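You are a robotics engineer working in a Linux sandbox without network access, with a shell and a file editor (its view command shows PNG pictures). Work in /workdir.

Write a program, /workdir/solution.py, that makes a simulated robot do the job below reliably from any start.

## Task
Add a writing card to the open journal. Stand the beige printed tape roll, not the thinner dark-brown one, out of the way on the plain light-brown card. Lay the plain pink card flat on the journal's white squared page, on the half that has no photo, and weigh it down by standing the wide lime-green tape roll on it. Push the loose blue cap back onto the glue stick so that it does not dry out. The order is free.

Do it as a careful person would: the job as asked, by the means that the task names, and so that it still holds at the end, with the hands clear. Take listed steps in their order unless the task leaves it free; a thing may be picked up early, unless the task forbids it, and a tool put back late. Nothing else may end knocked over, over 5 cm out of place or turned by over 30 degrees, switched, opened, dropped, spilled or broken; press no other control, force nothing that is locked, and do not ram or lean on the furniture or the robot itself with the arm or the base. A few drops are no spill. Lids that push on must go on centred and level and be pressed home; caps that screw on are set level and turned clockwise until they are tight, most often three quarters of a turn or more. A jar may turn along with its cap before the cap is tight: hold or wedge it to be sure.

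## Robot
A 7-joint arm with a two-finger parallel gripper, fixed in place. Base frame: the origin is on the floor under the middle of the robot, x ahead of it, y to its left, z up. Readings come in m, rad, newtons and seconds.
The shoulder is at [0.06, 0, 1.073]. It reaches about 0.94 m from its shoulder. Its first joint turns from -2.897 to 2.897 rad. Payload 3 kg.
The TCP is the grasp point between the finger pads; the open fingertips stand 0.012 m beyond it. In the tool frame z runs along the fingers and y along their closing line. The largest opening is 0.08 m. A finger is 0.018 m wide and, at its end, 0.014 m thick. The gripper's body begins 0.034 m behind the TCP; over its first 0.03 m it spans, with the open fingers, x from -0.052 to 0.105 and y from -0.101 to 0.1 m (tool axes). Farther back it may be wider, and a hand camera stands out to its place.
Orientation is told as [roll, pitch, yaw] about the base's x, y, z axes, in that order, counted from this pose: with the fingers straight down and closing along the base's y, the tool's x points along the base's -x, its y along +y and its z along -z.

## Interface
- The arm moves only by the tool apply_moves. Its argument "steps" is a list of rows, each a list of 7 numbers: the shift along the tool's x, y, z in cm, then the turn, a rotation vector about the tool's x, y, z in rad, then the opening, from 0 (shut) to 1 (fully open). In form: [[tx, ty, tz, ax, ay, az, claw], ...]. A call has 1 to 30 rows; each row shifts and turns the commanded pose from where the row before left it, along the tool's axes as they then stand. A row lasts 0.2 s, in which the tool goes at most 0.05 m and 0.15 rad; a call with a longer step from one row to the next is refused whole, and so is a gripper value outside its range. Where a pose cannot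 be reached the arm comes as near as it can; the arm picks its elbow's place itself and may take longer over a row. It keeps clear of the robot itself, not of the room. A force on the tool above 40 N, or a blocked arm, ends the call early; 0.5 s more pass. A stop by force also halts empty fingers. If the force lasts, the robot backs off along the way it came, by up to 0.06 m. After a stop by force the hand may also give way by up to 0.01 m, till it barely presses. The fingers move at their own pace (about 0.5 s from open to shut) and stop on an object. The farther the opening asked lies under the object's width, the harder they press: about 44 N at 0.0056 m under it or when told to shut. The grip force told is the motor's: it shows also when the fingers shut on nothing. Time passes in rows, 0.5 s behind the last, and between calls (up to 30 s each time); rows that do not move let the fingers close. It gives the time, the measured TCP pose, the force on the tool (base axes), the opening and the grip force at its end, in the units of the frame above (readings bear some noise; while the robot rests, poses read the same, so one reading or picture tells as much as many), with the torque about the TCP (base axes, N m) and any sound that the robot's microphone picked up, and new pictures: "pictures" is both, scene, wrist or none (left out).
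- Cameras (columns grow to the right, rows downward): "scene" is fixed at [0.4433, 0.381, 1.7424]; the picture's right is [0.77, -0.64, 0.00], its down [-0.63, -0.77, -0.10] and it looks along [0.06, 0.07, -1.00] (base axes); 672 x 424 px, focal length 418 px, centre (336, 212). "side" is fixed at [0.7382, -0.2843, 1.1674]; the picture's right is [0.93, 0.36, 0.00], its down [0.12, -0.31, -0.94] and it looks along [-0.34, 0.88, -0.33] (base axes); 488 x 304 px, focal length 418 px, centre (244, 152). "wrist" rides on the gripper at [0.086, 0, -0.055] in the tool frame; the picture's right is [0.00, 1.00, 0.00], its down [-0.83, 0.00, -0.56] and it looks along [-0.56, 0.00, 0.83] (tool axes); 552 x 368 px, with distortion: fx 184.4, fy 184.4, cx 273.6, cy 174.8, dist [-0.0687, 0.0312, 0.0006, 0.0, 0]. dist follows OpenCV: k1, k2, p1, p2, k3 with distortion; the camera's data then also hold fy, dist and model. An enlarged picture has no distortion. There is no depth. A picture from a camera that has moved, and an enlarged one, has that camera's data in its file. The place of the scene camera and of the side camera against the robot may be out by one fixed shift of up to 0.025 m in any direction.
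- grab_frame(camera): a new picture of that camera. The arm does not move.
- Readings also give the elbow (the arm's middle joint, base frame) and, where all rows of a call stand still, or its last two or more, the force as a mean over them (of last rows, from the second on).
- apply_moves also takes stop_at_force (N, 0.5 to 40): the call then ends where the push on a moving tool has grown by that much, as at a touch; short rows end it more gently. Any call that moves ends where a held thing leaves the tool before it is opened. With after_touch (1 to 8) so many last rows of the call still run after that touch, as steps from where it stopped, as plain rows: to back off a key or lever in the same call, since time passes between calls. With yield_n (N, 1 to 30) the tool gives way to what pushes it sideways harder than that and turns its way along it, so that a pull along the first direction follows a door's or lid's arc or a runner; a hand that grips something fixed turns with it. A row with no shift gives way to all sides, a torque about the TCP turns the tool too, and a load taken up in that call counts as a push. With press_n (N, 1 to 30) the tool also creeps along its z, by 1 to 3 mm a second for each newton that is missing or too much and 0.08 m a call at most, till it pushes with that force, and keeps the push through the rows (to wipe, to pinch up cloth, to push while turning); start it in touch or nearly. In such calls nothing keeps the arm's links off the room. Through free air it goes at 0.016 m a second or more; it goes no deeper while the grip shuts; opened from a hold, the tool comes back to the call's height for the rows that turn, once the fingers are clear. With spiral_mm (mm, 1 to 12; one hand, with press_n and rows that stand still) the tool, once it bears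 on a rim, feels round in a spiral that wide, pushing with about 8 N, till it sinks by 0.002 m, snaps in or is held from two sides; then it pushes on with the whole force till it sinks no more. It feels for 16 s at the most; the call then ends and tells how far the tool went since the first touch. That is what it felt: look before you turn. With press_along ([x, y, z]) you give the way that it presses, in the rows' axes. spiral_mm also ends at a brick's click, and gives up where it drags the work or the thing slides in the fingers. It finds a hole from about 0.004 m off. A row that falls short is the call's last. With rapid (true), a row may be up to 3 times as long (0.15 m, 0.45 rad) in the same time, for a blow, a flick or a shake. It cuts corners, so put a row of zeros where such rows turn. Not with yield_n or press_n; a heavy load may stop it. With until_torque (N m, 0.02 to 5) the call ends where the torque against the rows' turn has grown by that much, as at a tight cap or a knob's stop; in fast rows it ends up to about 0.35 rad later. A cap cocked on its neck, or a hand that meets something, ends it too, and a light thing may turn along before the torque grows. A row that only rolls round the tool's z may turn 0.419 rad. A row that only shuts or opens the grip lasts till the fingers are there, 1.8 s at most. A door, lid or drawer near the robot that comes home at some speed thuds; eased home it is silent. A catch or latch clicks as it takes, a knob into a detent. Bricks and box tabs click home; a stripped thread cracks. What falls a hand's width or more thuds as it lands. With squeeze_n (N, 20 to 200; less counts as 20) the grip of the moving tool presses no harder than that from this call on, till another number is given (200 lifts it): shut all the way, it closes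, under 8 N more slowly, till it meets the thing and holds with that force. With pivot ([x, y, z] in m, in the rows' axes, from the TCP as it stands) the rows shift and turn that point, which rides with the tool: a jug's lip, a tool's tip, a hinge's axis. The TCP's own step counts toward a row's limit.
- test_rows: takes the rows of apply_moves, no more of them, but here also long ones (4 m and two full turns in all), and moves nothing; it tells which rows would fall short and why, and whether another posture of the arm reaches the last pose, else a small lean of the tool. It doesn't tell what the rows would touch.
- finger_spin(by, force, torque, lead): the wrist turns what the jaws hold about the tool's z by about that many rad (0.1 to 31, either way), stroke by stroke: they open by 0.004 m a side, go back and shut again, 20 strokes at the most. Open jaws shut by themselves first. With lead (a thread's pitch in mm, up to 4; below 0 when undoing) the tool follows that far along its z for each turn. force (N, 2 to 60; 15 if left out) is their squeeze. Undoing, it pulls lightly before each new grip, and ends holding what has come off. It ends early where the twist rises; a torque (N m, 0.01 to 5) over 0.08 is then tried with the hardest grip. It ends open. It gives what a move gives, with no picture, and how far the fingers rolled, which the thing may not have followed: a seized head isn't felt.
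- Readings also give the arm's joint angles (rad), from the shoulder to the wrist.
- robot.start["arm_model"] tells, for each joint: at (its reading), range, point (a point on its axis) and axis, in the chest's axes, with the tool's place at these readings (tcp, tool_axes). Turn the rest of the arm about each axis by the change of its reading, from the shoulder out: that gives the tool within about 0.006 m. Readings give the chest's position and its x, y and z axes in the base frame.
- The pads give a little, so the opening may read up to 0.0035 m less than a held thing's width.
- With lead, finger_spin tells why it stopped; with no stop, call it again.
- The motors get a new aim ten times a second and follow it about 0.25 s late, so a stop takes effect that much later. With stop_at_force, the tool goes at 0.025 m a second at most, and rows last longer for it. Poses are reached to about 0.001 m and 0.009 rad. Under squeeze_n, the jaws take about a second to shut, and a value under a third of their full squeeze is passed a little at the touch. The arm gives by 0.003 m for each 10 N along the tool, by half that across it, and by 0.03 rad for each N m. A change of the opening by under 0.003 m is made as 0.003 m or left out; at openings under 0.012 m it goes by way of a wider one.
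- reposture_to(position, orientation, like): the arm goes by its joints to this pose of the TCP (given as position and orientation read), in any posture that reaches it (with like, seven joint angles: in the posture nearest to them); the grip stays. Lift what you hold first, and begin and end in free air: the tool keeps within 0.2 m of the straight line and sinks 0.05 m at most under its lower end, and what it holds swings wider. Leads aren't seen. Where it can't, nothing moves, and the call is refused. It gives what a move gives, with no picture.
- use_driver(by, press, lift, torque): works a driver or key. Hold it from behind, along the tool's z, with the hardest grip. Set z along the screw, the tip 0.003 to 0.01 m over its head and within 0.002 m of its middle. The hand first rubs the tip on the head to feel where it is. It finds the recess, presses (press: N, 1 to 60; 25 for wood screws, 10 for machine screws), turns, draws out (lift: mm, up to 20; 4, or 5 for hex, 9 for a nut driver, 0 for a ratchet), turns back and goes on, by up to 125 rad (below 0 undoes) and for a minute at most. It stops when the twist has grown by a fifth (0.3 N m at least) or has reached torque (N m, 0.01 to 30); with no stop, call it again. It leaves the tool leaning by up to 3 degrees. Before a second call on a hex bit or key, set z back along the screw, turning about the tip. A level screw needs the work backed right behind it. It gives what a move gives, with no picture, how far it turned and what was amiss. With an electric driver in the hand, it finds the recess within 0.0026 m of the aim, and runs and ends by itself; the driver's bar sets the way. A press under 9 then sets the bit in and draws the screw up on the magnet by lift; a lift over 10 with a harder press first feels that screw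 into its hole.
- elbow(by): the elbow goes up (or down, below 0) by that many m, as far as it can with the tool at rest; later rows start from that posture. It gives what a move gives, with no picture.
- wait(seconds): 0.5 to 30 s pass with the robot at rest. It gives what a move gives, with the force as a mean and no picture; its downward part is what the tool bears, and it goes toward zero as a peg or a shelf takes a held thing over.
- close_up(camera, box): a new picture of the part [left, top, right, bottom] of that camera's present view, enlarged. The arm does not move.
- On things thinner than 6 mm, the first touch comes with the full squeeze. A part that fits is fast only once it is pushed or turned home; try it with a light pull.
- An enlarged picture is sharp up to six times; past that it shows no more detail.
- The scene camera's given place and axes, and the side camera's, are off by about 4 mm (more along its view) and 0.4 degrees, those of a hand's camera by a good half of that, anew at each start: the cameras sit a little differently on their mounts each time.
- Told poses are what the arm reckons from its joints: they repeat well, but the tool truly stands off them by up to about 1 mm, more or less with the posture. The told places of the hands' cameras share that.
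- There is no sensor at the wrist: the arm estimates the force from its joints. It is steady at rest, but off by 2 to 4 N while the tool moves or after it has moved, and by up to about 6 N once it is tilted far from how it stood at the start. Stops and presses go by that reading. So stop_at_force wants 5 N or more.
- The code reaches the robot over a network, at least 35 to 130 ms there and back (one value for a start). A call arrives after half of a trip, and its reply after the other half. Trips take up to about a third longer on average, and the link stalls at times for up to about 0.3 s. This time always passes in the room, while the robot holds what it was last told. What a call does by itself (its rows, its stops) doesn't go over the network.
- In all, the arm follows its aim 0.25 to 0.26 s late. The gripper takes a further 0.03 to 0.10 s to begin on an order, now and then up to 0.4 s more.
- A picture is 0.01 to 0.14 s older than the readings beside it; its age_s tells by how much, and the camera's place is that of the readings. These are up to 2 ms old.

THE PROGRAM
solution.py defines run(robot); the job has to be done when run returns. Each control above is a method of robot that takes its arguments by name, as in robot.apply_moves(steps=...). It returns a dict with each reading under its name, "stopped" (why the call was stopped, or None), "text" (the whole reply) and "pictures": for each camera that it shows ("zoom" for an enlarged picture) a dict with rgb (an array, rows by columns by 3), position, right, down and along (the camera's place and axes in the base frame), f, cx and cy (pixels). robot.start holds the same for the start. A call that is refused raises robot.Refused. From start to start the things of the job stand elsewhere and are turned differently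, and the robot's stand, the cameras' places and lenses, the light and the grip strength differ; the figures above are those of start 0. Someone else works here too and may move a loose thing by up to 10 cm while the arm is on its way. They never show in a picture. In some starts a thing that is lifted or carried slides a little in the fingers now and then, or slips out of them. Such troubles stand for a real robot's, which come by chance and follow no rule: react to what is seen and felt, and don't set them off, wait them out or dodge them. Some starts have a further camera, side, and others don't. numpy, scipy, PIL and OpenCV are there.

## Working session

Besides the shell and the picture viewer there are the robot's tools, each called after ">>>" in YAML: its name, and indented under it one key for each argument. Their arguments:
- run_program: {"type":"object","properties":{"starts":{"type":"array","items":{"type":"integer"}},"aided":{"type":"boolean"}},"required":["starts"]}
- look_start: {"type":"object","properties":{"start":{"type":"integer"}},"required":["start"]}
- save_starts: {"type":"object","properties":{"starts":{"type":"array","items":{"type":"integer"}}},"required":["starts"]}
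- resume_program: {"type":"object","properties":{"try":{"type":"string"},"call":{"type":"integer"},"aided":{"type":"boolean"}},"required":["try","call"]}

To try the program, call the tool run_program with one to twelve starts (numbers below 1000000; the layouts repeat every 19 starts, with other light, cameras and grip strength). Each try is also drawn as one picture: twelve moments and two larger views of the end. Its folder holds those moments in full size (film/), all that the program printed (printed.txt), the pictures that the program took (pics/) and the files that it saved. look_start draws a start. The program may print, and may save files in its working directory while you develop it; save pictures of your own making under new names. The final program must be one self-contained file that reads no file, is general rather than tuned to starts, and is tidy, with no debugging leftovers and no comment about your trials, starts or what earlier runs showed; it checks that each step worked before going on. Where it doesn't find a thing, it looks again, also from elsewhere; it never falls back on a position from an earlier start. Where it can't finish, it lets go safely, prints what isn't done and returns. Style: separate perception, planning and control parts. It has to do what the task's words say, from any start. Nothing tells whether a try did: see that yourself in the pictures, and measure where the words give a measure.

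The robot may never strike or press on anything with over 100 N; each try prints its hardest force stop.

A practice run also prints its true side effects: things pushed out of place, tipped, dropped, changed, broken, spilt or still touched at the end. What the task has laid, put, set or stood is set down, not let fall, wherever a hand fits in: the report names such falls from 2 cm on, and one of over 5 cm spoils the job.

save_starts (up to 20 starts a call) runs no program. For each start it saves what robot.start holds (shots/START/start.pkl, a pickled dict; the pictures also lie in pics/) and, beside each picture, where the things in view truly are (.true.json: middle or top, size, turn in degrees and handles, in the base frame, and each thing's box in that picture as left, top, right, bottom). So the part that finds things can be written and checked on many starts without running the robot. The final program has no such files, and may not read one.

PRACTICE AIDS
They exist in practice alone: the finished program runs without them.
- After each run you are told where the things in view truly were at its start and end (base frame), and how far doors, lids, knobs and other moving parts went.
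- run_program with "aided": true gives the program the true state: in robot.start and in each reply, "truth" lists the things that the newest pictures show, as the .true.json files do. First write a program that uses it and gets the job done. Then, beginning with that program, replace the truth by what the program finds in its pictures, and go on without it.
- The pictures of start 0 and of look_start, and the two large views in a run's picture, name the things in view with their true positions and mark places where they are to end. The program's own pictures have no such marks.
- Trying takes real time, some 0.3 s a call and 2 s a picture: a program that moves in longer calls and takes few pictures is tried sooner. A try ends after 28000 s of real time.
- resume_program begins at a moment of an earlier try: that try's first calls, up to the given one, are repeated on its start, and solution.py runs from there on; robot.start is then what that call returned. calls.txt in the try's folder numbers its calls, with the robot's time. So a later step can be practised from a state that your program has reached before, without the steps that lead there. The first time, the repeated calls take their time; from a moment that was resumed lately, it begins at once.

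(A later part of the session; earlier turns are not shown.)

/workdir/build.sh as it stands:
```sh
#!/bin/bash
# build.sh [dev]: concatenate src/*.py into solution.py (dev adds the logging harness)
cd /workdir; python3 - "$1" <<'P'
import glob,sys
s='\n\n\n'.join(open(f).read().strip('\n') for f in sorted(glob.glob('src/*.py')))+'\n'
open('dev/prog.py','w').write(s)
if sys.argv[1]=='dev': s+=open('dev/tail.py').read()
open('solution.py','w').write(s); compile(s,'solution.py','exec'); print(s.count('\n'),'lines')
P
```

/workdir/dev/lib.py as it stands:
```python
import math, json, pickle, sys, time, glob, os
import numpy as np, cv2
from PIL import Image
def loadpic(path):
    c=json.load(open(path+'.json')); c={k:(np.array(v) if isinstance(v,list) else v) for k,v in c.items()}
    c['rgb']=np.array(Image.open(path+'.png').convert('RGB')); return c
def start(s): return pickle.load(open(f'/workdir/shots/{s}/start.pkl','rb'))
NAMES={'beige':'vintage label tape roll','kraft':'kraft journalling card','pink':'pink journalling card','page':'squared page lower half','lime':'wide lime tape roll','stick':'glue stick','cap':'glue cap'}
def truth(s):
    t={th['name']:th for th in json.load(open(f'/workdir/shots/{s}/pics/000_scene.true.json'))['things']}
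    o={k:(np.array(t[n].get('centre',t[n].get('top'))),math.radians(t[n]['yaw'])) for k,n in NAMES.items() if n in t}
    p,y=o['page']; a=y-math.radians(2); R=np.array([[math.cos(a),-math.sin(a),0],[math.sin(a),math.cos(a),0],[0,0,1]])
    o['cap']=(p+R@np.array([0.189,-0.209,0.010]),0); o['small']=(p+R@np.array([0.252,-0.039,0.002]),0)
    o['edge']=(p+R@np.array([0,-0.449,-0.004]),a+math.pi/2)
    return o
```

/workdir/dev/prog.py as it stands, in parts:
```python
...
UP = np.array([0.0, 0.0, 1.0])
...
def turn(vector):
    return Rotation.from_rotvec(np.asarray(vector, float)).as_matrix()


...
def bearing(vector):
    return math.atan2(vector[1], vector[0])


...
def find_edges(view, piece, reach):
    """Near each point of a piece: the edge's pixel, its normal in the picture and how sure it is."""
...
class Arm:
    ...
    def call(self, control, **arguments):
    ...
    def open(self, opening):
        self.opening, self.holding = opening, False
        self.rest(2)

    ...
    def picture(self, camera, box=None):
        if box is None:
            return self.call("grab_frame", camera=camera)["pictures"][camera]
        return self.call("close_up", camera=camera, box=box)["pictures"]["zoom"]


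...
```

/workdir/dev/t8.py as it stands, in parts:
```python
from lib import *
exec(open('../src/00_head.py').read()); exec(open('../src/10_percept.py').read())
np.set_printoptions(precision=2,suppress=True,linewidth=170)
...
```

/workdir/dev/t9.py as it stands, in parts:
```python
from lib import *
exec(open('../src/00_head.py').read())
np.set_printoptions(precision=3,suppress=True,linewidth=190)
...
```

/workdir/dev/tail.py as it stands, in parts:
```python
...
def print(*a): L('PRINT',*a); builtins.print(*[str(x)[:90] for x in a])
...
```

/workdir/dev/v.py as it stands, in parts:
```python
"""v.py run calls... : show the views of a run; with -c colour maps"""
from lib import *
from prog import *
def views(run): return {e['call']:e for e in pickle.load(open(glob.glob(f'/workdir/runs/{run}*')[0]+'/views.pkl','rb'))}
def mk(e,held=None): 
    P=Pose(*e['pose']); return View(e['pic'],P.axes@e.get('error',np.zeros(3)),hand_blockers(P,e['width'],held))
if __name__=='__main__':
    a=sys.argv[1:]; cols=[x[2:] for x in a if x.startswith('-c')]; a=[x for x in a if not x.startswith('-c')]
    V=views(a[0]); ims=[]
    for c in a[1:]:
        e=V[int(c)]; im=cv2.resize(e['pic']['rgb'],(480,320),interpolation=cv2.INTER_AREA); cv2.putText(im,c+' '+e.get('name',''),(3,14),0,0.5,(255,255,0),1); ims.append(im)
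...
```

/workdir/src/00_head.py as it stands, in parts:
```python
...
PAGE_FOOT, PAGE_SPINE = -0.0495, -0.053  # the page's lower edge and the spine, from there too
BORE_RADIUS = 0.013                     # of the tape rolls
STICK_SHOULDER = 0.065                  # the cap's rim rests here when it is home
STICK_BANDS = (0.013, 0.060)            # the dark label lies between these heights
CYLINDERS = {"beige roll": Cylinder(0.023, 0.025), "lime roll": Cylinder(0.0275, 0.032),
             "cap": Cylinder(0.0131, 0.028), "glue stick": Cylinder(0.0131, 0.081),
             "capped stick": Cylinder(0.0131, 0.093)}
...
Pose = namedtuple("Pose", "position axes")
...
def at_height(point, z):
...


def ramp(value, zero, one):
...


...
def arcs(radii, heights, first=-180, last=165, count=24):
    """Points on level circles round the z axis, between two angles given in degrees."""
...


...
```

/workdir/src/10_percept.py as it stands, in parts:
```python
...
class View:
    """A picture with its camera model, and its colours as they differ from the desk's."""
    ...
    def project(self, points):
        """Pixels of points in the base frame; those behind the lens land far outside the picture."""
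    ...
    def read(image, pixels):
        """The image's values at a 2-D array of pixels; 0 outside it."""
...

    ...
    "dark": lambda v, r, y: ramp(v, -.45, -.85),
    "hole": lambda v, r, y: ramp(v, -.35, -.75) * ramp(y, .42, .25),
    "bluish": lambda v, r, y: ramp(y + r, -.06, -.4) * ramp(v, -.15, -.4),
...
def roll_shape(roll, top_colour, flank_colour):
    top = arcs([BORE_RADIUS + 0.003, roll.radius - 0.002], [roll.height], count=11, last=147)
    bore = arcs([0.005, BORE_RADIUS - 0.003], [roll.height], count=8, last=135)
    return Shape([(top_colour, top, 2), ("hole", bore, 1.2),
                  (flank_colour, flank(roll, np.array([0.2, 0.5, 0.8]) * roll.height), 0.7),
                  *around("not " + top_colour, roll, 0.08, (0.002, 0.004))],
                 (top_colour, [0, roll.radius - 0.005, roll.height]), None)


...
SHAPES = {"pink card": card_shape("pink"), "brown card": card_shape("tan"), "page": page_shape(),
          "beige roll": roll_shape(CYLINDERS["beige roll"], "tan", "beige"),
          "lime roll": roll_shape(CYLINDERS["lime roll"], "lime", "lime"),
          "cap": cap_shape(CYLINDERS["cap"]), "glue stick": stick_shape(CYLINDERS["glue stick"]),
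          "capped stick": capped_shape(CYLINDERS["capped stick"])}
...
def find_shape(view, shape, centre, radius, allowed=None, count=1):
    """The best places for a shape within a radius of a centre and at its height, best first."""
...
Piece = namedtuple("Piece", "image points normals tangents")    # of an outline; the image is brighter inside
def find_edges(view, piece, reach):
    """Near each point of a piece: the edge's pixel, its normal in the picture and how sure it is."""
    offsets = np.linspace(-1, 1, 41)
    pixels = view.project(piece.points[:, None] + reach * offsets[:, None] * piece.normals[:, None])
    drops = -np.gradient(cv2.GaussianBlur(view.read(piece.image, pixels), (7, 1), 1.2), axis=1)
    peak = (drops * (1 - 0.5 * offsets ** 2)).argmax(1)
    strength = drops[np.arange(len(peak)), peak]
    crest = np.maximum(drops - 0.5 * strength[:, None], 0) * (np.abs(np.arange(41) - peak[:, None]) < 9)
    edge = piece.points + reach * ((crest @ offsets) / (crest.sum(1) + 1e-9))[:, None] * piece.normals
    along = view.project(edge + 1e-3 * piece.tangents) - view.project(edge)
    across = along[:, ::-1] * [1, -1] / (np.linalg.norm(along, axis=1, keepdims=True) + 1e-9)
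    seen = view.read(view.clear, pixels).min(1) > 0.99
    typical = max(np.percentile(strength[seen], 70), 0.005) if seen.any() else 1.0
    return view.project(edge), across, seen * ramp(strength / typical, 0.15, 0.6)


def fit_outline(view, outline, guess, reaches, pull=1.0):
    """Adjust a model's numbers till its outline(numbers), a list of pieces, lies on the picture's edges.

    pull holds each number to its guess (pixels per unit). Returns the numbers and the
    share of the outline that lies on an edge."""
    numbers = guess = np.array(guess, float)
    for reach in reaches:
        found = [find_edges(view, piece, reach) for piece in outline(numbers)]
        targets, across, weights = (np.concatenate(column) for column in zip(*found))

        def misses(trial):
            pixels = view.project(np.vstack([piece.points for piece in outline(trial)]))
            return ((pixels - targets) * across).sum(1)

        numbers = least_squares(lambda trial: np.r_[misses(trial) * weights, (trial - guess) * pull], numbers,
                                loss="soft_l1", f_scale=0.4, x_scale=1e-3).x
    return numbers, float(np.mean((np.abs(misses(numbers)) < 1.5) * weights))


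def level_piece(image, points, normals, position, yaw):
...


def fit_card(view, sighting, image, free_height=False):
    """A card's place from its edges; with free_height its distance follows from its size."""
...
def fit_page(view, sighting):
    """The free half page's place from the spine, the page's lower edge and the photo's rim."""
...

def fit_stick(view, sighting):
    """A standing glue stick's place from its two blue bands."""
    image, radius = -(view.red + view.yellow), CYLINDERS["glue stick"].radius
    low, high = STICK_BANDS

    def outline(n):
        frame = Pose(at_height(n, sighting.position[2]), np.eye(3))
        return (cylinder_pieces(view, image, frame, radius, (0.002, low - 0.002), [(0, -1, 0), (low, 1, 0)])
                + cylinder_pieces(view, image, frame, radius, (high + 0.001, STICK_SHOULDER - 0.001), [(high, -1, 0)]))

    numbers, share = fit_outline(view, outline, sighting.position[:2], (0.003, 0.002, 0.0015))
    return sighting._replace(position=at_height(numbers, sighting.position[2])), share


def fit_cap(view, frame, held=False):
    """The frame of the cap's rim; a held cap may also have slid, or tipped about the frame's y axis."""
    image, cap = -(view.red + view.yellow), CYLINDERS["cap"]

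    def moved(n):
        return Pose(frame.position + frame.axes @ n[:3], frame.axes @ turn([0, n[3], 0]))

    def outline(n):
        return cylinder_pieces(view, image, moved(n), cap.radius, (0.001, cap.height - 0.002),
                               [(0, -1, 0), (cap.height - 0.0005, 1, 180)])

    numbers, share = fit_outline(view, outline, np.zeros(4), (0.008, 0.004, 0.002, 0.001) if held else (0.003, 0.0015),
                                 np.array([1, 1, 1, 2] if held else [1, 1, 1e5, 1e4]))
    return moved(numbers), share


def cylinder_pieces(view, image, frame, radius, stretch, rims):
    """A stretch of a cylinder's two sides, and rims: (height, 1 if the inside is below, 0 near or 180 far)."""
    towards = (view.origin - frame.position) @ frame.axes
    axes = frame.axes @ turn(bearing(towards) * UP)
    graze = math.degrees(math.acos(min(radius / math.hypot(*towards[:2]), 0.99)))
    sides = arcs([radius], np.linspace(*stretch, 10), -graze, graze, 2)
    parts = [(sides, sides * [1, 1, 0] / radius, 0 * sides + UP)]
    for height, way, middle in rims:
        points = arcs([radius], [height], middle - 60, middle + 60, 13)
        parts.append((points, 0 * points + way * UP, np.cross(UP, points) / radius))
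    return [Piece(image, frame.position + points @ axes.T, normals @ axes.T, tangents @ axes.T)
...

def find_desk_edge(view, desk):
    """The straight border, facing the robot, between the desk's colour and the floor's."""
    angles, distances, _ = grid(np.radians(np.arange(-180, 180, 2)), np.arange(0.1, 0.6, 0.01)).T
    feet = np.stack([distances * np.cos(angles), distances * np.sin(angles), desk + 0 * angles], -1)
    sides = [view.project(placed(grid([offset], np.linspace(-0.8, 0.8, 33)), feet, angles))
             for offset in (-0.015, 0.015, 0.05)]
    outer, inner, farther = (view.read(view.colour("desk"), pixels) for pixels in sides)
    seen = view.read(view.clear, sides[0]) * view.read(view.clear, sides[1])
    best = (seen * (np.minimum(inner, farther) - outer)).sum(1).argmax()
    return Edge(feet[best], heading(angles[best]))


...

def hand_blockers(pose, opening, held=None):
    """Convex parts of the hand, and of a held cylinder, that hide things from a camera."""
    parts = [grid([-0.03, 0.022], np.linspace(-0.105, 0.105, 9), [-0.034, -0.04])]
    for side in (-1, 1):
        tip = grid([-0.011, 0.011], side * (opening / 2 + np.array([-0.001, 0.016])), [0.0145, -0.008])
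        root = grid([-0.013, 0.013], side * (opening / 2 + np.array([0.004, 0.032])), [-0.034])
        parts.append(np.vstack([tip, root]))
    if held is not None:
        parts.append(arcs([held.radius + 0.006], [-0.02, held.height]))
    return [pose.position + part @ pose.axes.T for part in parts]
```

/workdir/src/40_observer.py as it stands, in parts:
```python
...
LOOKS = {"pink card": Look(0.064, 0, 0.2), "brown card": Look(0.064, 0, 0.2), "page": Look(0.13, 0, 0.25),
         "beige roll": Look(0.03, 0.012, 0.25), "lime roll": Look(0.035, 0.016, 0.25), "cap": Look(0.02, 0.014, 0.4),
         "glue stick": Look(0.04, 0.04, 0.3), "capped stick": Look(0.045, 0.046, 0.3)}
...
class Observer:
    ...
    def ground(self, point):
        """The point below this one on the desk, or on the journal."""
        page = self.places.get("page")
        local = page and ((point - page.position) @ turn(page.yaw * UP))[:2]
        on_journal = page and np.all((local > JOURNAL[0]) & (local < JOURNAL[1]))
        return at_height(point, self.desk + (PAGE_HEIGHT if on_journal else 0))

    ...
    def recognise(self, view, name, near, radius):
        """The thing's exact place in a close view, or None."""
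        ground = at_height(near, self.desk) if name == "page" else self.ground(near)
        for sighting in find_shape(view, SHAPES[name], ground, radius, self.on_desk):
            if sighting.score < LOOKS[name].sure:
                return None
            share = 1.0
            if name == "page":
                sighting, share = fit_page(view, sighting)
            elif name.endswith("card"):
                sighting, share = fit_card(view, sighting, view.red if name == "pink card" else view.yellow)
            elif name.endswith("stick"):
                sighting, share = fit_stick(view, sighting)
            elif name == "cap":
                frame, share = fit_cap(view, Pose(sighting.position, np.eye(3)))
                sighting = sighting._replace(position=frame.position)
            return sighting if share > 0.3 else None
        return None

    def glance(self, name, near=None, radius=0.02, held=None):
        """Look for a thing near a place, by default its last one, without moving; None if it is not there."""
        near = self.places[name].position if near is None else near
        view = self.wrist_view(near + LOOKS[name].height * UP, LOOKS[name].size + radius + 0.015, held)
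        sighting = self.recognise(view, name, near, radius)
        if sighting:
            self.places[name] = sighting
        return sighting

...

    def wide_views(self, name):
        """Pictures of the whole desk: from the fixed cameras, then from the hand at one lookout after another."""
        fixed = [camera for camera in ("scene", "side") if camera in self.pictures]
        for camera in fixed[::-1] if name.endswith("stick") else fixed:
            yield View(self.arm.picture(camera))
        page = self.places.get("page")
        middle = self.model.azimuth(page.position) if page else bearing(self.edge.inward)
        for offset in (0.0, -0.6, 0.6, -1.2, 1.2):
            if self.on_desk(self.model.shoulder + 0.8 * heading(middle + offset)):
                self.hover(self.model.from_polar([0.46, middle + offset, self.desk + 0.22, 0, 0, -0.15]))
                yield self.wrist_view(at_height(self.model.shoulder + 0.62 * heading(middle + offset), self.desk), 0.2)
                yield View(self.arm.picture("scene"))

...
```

View /workdir/view/out.png

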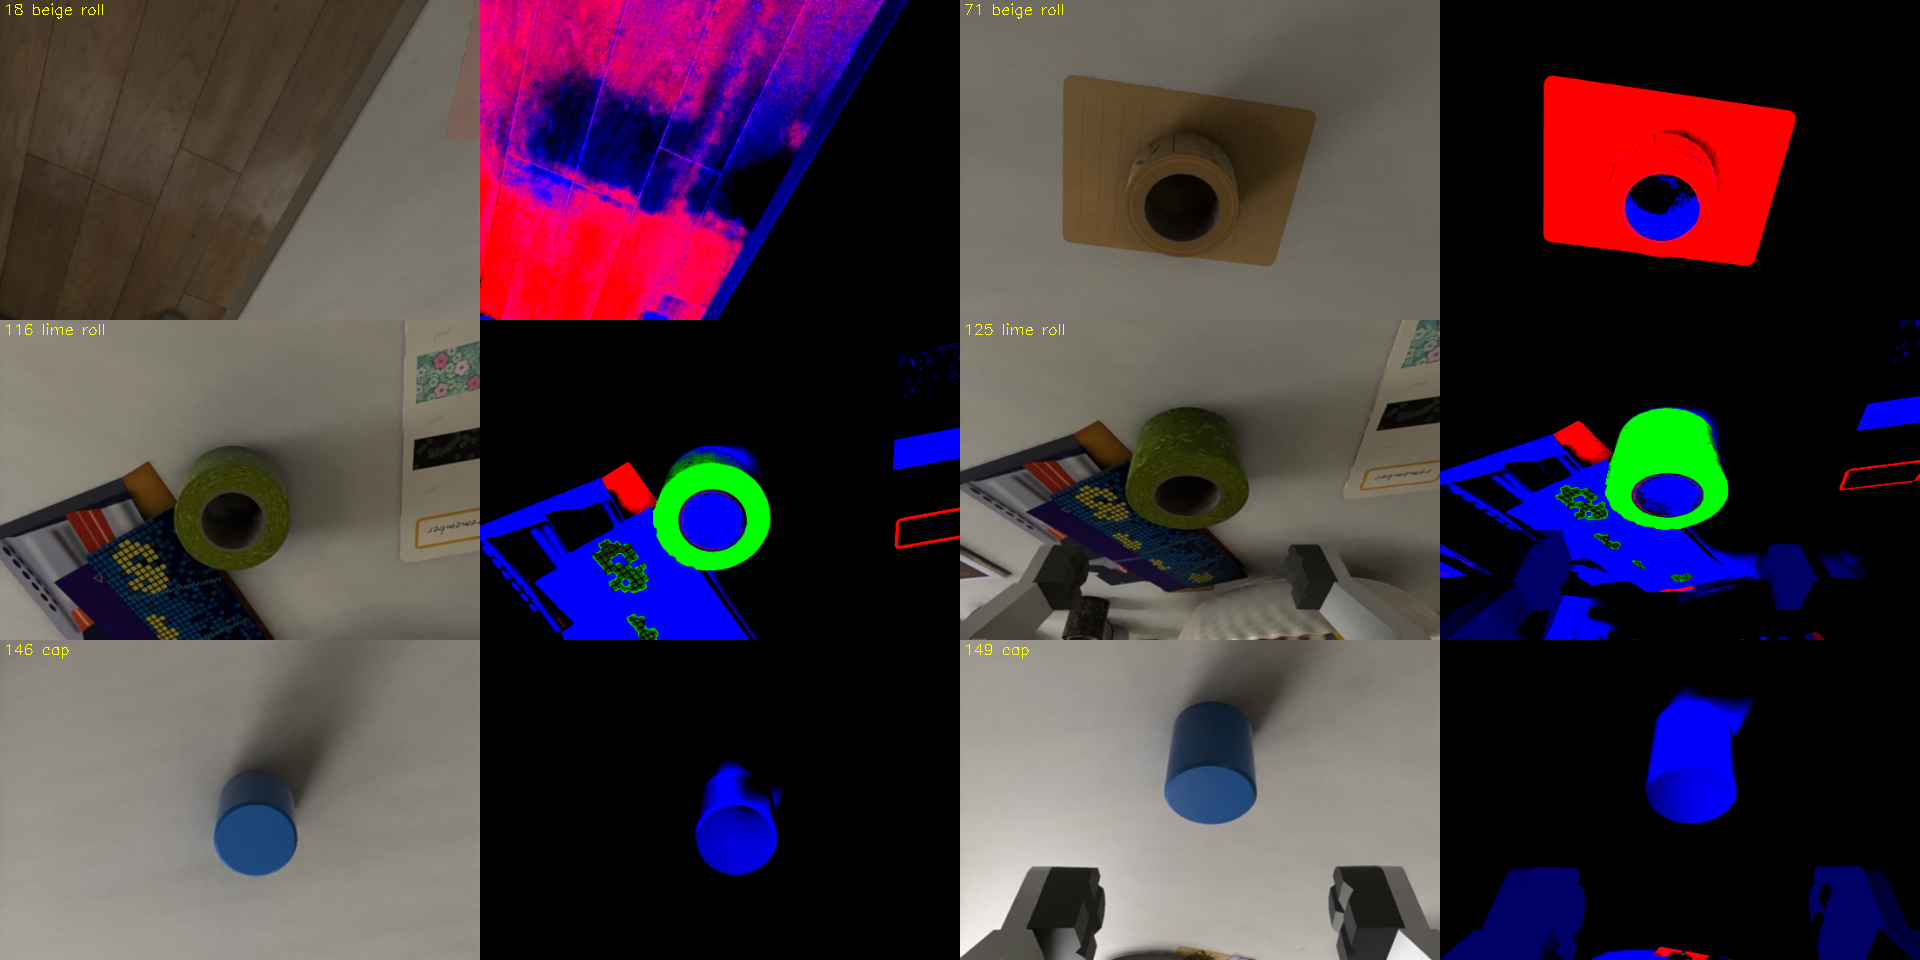

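```bash
cd /workdir/src && python3 - <<'E'
h=open('00_head.py').read()
h=h.replace('BORE_RADIUS = 0.013  ','BORE_RADIUS = 0.015  ')
open('00_head.py','w').write(h)
p=open('10_percept.py').read()
p=p.replace('''    "hole": lambda v, r, y: ramp(v, -.35, -.75) * ramp(y, .42, .25),''','''    "hole": lambda v, r, y: np.maximum(ramp(v, -.35, -.75) * ramp(y, .42, .25), ramp(v, -1.2, -1.6) * ramp(y, .9, .6)),''')
p=p.replace('arcs([BORE_RADIUS + 0.003, roll.radius - 0.002]','arcs([BORE_RADIUS + 0.002, roll.radius - 0.002]').replace('arcs([0.005, BORE_RADIUS - 0.003]','arcs([0.005, BORE_RADIUS - 0.004]')
p=p.replace('np.array([0.2, 0.5, 0.8]) * roll.height), 0.7)','np.array([0.2, 0.5, 0.8]) * roll.height), 0.3)')
p=p.replace('''    pixels = view.project(piece.points[:, None] + reach * offsets[:, None] * piece.normals[:, None])
''','''    normals = np.cross(piece.tangents, piece.points - view.origin)
    normals *= (np.sign((normals * piece.normals).sum(1)) / np.linalg.norm(normals, axis=1))[:, None]
    pixels = view.project(piece.points[:, None] + reach * offsets[:, None] * normals[:, None])
''').replace('[:, None] * piece.normals\n    along','[:, None] * normals\n    along')
p=p.replace('''    numbers = guess = np.array(guess, float)
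''','''    numbers = guess = np.array(guess, float)
    distance = np.linalg.norm(outline(guess)[0].points.mean(0) - view.origin)
    slack = 1 + 0.0003 * view.focal[0] / distance       # pixels by which a true edge may miss the model
''').replace('f_scale=0.4,','f_scale=slack / 4,').replace('np.abs(misses(numbers)) < 1.5)','np.abs(misses(numbers)) < slack)')
p=p.replace('(0.008, 0.004, 0.002, 0.001) if held else (0.003, 0.0015),','(0.007, 0.004, 0.002, 0.0015),')
p=p.replace('''def fit_stick(''','''def fit_roll(view, sighting, roll):
    """A tape roll's place from the rim of its bore and the far rim of its top."""
    bore, far = arcs([1.0], [0]), arcs([1.0], [0], 100, 260, 14)
    dull, top = -(view.light + view.yellow), sighting.position[2] + roll.height

    def outline(n):
        return [level_piece(dull, (BORE_RADIUS + n[2]) * bore, bore, at_height(n, top), sighting.yaw),
                level_piece(view.yellow, roll.radius * far, far, at_height(n, top), sighting.yaw)]

    numbers, share = fit_outline(view, outline, [*sighting.position[:2], 0], (0.006, 0.004, 0.002),
                                 np.array([1, 1, 2000]))
    return sighting._replace(position=at_height(numbers, sighting.position[2])), share


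def fit_stick(''')
p=p.replace('''def hand_blockers''','''def refine(view, name, sighting):
    """A sighting made exact by the thing's edges, and the share of them that was found."""
    if name == "page":
        return fit_page(view, sighting)
    if name.endswith("card"):
        return fit_card(view, sighting, view.red if name == "pink card" else view.yellow)
    if name.endswith("roll"):
        return fit_roll(view, sighting, CYLINDERS[name])
    if name.endswith("stick"):
        return fit_stick(view, sighting)
    frame, share = fit_cap(view, Pose(sighting.position, np.eye(3)))
    return sighting._replace(position=frame.position), share


def hand_blockers''')
open('10_percept.py','w').write(p)
o=open('40_observer.py').read()
a=o.index('            if sighting.score < LOOKS[name].sure'); b=o.index('    def glance')
o=o[:a]+'''            if sighting.score > LOOKS[name].sure:
                sighting, share = refine(view, name, sighting)
                if share > 0.3:
                    return sighting
        return None

'''+o[b:]
a=o.index('    def wide_views'); b=o.index('        page = self.places.get("page")\n        middle')
o=o[:a]+'''    def wide_views(self, name):
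        """Pictures of the whole desk: from the fixed cameras, then from the hand at one lookout after another."""
        fixed = [camera for camera in ("scene", "side") if camera in self.pictures]
        if name.endswith("stick"):
            fixed.reverse()
        if name not in self.places:
            yield from (View(self.pictures[camera]) for camera in fixed)
        yield from (View(self.arm.picture(camera)) for camera in fixed)
'''+o[b:]
open('40_observer.py','w').write(o)
E
../build.sh dev; cd ../dev; cat > r.py <<'E'
"""r.py 'names' runs... : redo recognition on logged views; prints score, share, error"""
from v import *
TN={'beige roll':'vintage label tape roll','brown card':'kraft journalling card','pink card':'pink journalling card','page':'squared page lower half','lime roll':'wide lime tape roll','glue stick':'glue stick','capped stick':'glue stick','cap':'glue cap'}
np.set_printoptions(precision=1,suppress=True,linewidth=190)
names=sys.argv[1].split(',')
for run in sys.argv[2:]:
    V=views(run)
    for name in names:
        out=[]
        for c,e in V.items():
            if e.get('name')!=name or len(out)>=12: continue
            v=mk(e); t=e['truth'].get(TN[name]); z=t.get('foot_top_z',[.75])[0] if t else .75
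            f=find_shape(v,SHAPES[name],at_height(e['near'],z),e['radius'])
            if not f: out.append('%d none'%c); continue
            s,sh=refine(v,name,f[0]); out.append('%d %.2f %.2f %s'%(c,f[0].score,sh,(s.position-t.get('centre',t.get('top')))[:2]*1000 if t else '?'))
        print(run,name,' | '.join(out))
E
python3 r.py 'beige roll,lime roll,cap,glue stick,page,pink card' 015
```

```text
1467 lines
015 beige roll 18 0.20 0.47 [ 117.  -471.1] | 19 0.29 0.20 [  79.5 -582.3] | 21 0.27 0.32 [ 269.5 -492.9] | 22 0.27 0.21 [ 269.6 -495.6] | 25 0.45 0.97 [-1.6  1. ] | 27 0.80 0.93 [-0.8  1. ] | 48 0.78 0.93 [-1.3  0.5] | 52 1.00 0.95 [-1.4  0.3] | 55 0.99 0.76 [-1.2  0.2] | 57 0.66 0.65 [-1.7  0.2] | 71 0.45 0.87 [-1.2  1.1] | 72 0.43 0.88 [-1.1  1.2]
015 lime roll 31 0.51 0.77 [-1.2  0.4] | 116 0.57 0.81 [-1.4  0.2] | 122 0.63 0.73 [-1.3  0.1] | 125 0.92 0.63 [-1.6  0.5] | 127 0.84 0.71 [-2.1 -0.9] | 141 0.96 0.52 [-1.7  0.1] | 266 0.97 0.53 [-1.6  0.3] | 336 0.96 0.53 [-1.7  0.3] | 391 0.97 0.55 [-1.6 -0.2]
015 cap 34 0.81 0.39 [-0.6  1.1] | 35 0.73 0.94 [-0.1  1.6] | 146 0.72 0.33 [-1.2  1.1] | 149 0.81 0.44 [-0.9  1.4] | 155 0.73 0.33 [-1.2  1.5] | 158 0.80 0.42 [-1.   1.2] | 164 0.73 0.33 [-1.   1.4] | 167 0.82 0.50 [-1.   1.1] | 173 0.72 0.32 [-1.1  1.1] | 176 0.80 0.45 [-1.   0.9] | 182 0.71 0.33 [-1.2  1.1] | 185 0.81 0.49 [-1.   1.3]
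015 glue stick 38 0.85 0.74 [-0.6  0.9] | 144 0.77 0.71 [-0.3  1.1] | 153 0.74 0.81 [-0.8  1.1] | 162 0.74 0.71 [-0.8  0.5] | 171 0.74 0.75 [-0.5  0.6] | 180 0.74 0.83 [-0.8  0.6] | 283 0.76 0.72 [-0.6  1.1] | 293 0.76 0.70 [-0.7  1.2] | 302 0.76 0.68 [-0.5  1. ] | 313 0.74 0.82 [-0.7  1.2] | 322 0.75 0.72 [-0.2  0.7] | 339 0.75 0.72 [-0.1  0.8]
015 page 15 0.53 0.87 [-1.8  1.7] | 77 0.68 0.95 [-1.5  1.4]
015 pink card 3 1.00 1.00 [1.  0.3] | 5 1.00 1.00 [-1.  -1.1] | 7 1.00 1.00 [1.1 0.3] | 9 1.00 1.00 [-0.6  2.6] | 40 1.00 1.00 [-0.6  0.9] | 75 1.00 1.00 [-0.5  0.8] | 79 1.00 1.00 [-0.7  0.7] | 83 1.00 1.00 [-0.9  0.6] | 90 0.43 0.60 [-0.6  1.3] | 96 0.82 0.68 [-0.4  0.7] | 100 0.94 0.87 [-0.1  0.5] | 114 1.00 1.00 [-1.  -0.1]
```

```bash
cd /workdir/dev && cat > o.py <<'E'
"""o.py run:call[:name]... : overlay of the outline fit on the fitted image"""
import prog
from v import *
_f=prog.fit_outline; OUT=[]
def f(view,outline,*a,**k):
    n,sh=_f(view,outline,*a,**k); P=outline(n); px=view.project(np.vstack([p.points for p in P]))
    c=(px.min(0)+px.max(0))/2; r=np.ptp(px,axis=0).max()*0.62; K=400/(2*r); M=np.float32([[K,0,200-K*c[0]],[0,K,200-K*c[1]]])
    g=cv2.warpAffine(P[0].image,M,(400,400)); g=np.dstack([cv2.normalize(g,None,0,255,cv2.NORM_MINMAX).astype(np.uint8)]*3)
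    for im in (cv2.warpAffine(view.rgb,M,(400,400)),g):
        im=im.copy()
        for p in P:
            e,_,w=find_edges(view,p,a[1][-1])
            for q,m,ww in zip(e,view.project(p.points),w):
                cv2.circle(im,tuple(np.rint((m-c)*K+200).astype(int)),1,(255,0,0),-1)
                if ww>0.3: cv2.circle(im,tuple(np.rint((q-c)*K+200).astype(int)),1,(0,255,0),-1)
        cv2.putText(im,'%.2f'%sh,(3,14),0,0.5,(255,255,0),1); OUT.append(im)
    return n,sh
prog.fit_outline=f
for a in sys.argv[1:]:
    run,c,*nm=a.split(':'); e=views(run)[int(c)]; v=mk(e); name=nm[0] if nm else e['name']
    if name=='held':
        P=Pose(*e['pose']); print(fit_cap(v,Pose(P.position-0.02*UP,turn((bearing(P.axes[:,1])-math.pi/2)*UP)),True)[1]); continue
    z=e['near'][2] if e['near'][2]>0.74 else 0.75
    s=find_shape(v,SHAPES[name],at_height(e['near'],z),e['radius'])[0]; refine(v,name,s)
while len(OUT)%4: OUT.append(0*OUT[0])
Image.fromarray(np.vstack([np.hstack(OUT[i:i+4]) for i in range(0,len(OUT),4)])).save('/workdir/view/out.png')
E
python3 o.py 015:146 015:149 015:144 015:141
```

```text
(no output)
```

View /workdir/view/out.png

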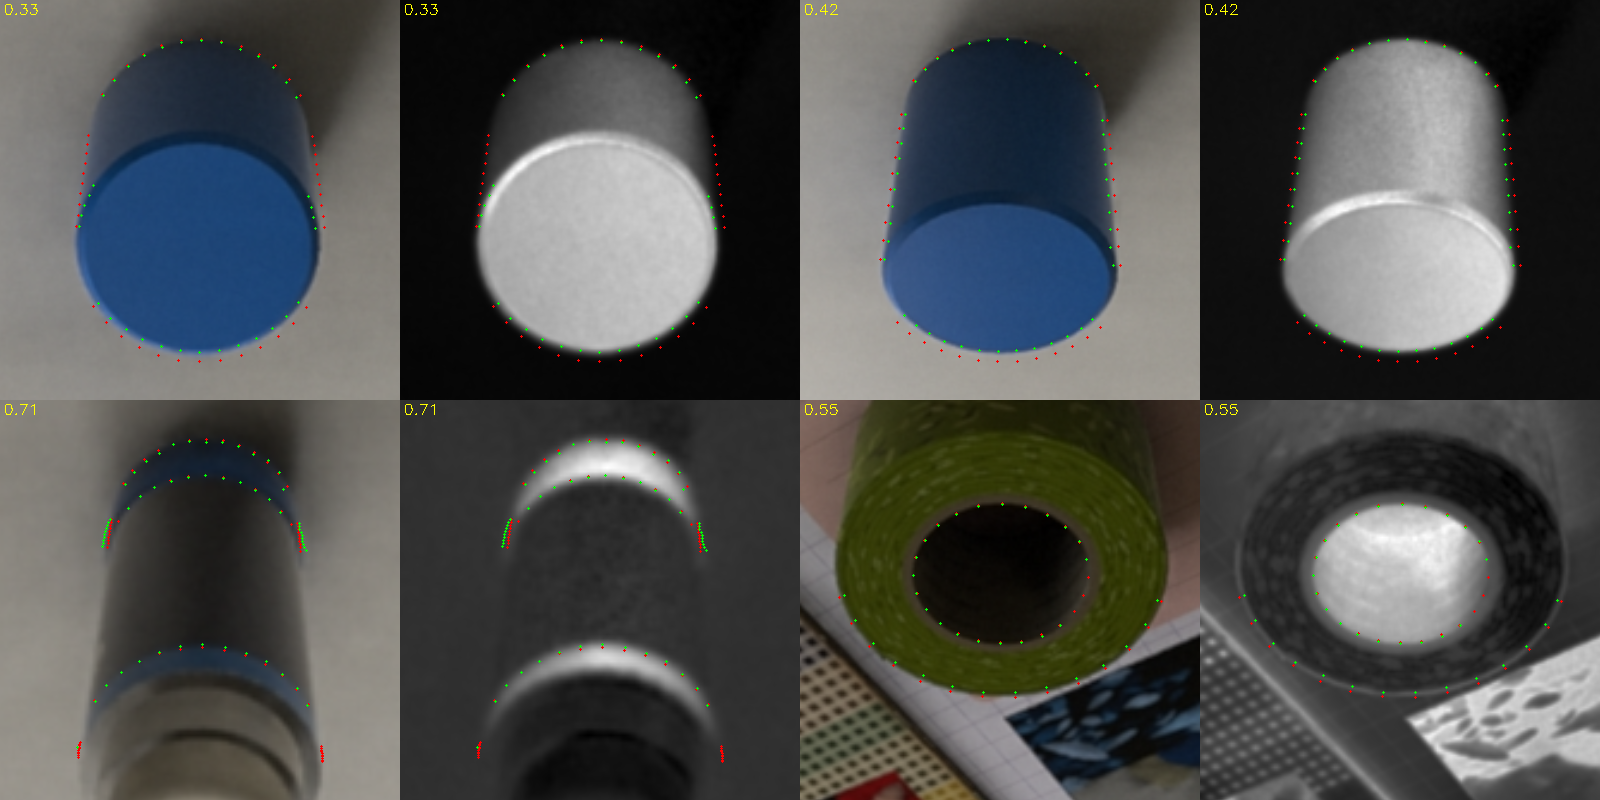

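```bash
cd /workdir/src && python3 - <<'E'
p=open('10_percept.py').read()
a=p.index('def fit_stick'); b=p.index('def find_desk_edge')
p=p[:a]+'''def fit_stick(view, sighting):
    """A standing glue stick's place from the rims of its two blue bands."""
    blue, radius = -(view.red + view.yellow), CYLINDERS["glue stick"].radius

    def outline(n):
        frame = facing(view, Pose(at_height(n, sighting.position[2]), np.eye(3)))
        return [rim_piece(blue, frame, radius, height, way)
                for height, way in ((0, -1), (STICK_BANDS[0], 1), (STICK_BANDS[1], -1))]

    numbers, share = fit_outline(view, outline, sighting.position[:2], (0.004, 0.002, 0.0015))
    return sighting._replace(position=at_height(numbers, sighting.position[2])), share


def fit_cap(view, frame, held=False):
    """The frame of the cap's rim; a held cap may also have slid, or tipped about the frame's y axis."""
    blue, cap = -(view.red + view.yellow), CYLINDERS["cap"]
    deep = blue - 0.7 * view.light

    def moved(n):
        return Pose(frame.position + frame.axes @ n[:3], frame.axes @ turn([0, n[3], 0]))

    def outline(n):
        front = facing(view, moved(n))
        return [rim_piece(blue, front, cap.radius, 0, -1),
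                rim_piece(blue, front, cap.radius - CAP_CHAMFER, cap.height, 1, 180),
                side_piece(view, deep, front, cap.radius + n[4], 0.001, cap.height - 0.003)]

    numbers, share = fit_outline(view, outline, np.zeros(5), (0.007, 0.004, 0.002, 0.0015),
                                 np.array([1, 1, 1, 30, 500] if held else [1, 1, 1e5, 1e4, 500]))
    return moved(numbers), share


def facing(view, frame):
    """A cylinder's frame, turned about its axis till x points to the camera."""
    return Pose(frame.position, frame.axes @ turn(bearing((view.origin - frame.position) @ frame.axes) * UP))


def framed_piece(image, frame, points, normals, tangents):
    return Piece(image, frame.position + points @ frame.axes.T, normals @ frame.axes.T, tangents @ frame.axes.T)


def rim_piece(image, frame, radius, height, way, middle=0):
    """An arc of a cylinder's rim round an angle in degrees; way is 1 if the image is brighter below it, else -1."""
    points = arcs([radius], [height], middle - 65, middle + 65, 15)
    return framed_piece(image, frame, points, 0 * points + way * UP, np.cross(UP, points) / radius)


def side_piece(view, image, frame, radius, low, high):
    """The two lines along which the camera's rays graze a cylinder."""
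    distance = (view.origin - frame.position) @ frame.axes[:, 0]
    graze = math.degrees(math.acos(min(radius / distance, 0.99)))
    points = arcs([radius], np.linspace(low, high, 10), -graze, graze, 2)
    return framed_piece(image, frame, points, points * [1, 1, 0] / radius, 0 * points + UP)


'''+p[b:]
open('10_percept.py','w').write(p)
h=open('00_head.py').read()
h=h.replace('STICK_SHOULDER =','CAP_CHAMFER = 0.001\nSTICK_SHOULDER =')
open('00_head.py','w').write(h)
E
../build.sh dev; cd ../dev; python3 r.py 'cap,glue stick' 015
```

```text
1479 lines
015 cap 34 0.81 0.81 [-0.6  0.9] | 35 0.73 0.99 [-0.3  1.1] | 146 0.72 0.77 [-1.   0.9] | 149 0.81 0.69 [-1.   1.2] | 155 0.73 0.78 [-1.1  1.3] | 158 0.80 0.68 [-1.1  0.9] | 164 0.73 0.74 [-0.9  1.2] | 167 0.82 0.69 [-1.1  0.9] | 173 0.72 0.77 [-1.1  1. ] | 176 0.80 0.68 [-1.1  0.6] | 182 0.71 0.76 [-1.1  1. ] | 185 0.81 0.72 [-1.1  1. ]
015 glue stick 38 0.85 0.90 [-0.6  1. ] | 144 0.77 0.90 [-0.3  1.1] | 153 0.74 0.92 [-0.8  1.2] | 162 0.74 0.90 [-0.9  0.5] | 171 0.74 0.90 [-0.5  0.8] | 180 0.74 0.90 [-0.7  0.6] | 283 0.76 0.92 [-0.6  1.1] | 293 0.76 0.91 [-0.6  1.2] | 302 0.76 0.91 [-0.5  1.1] | 313 0.74 0.91 [-0.6  1.2] | 322 0.75 0.90 [-0.2  0.7] | 339 0.75 0.90 [-0.1  0.9]
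```

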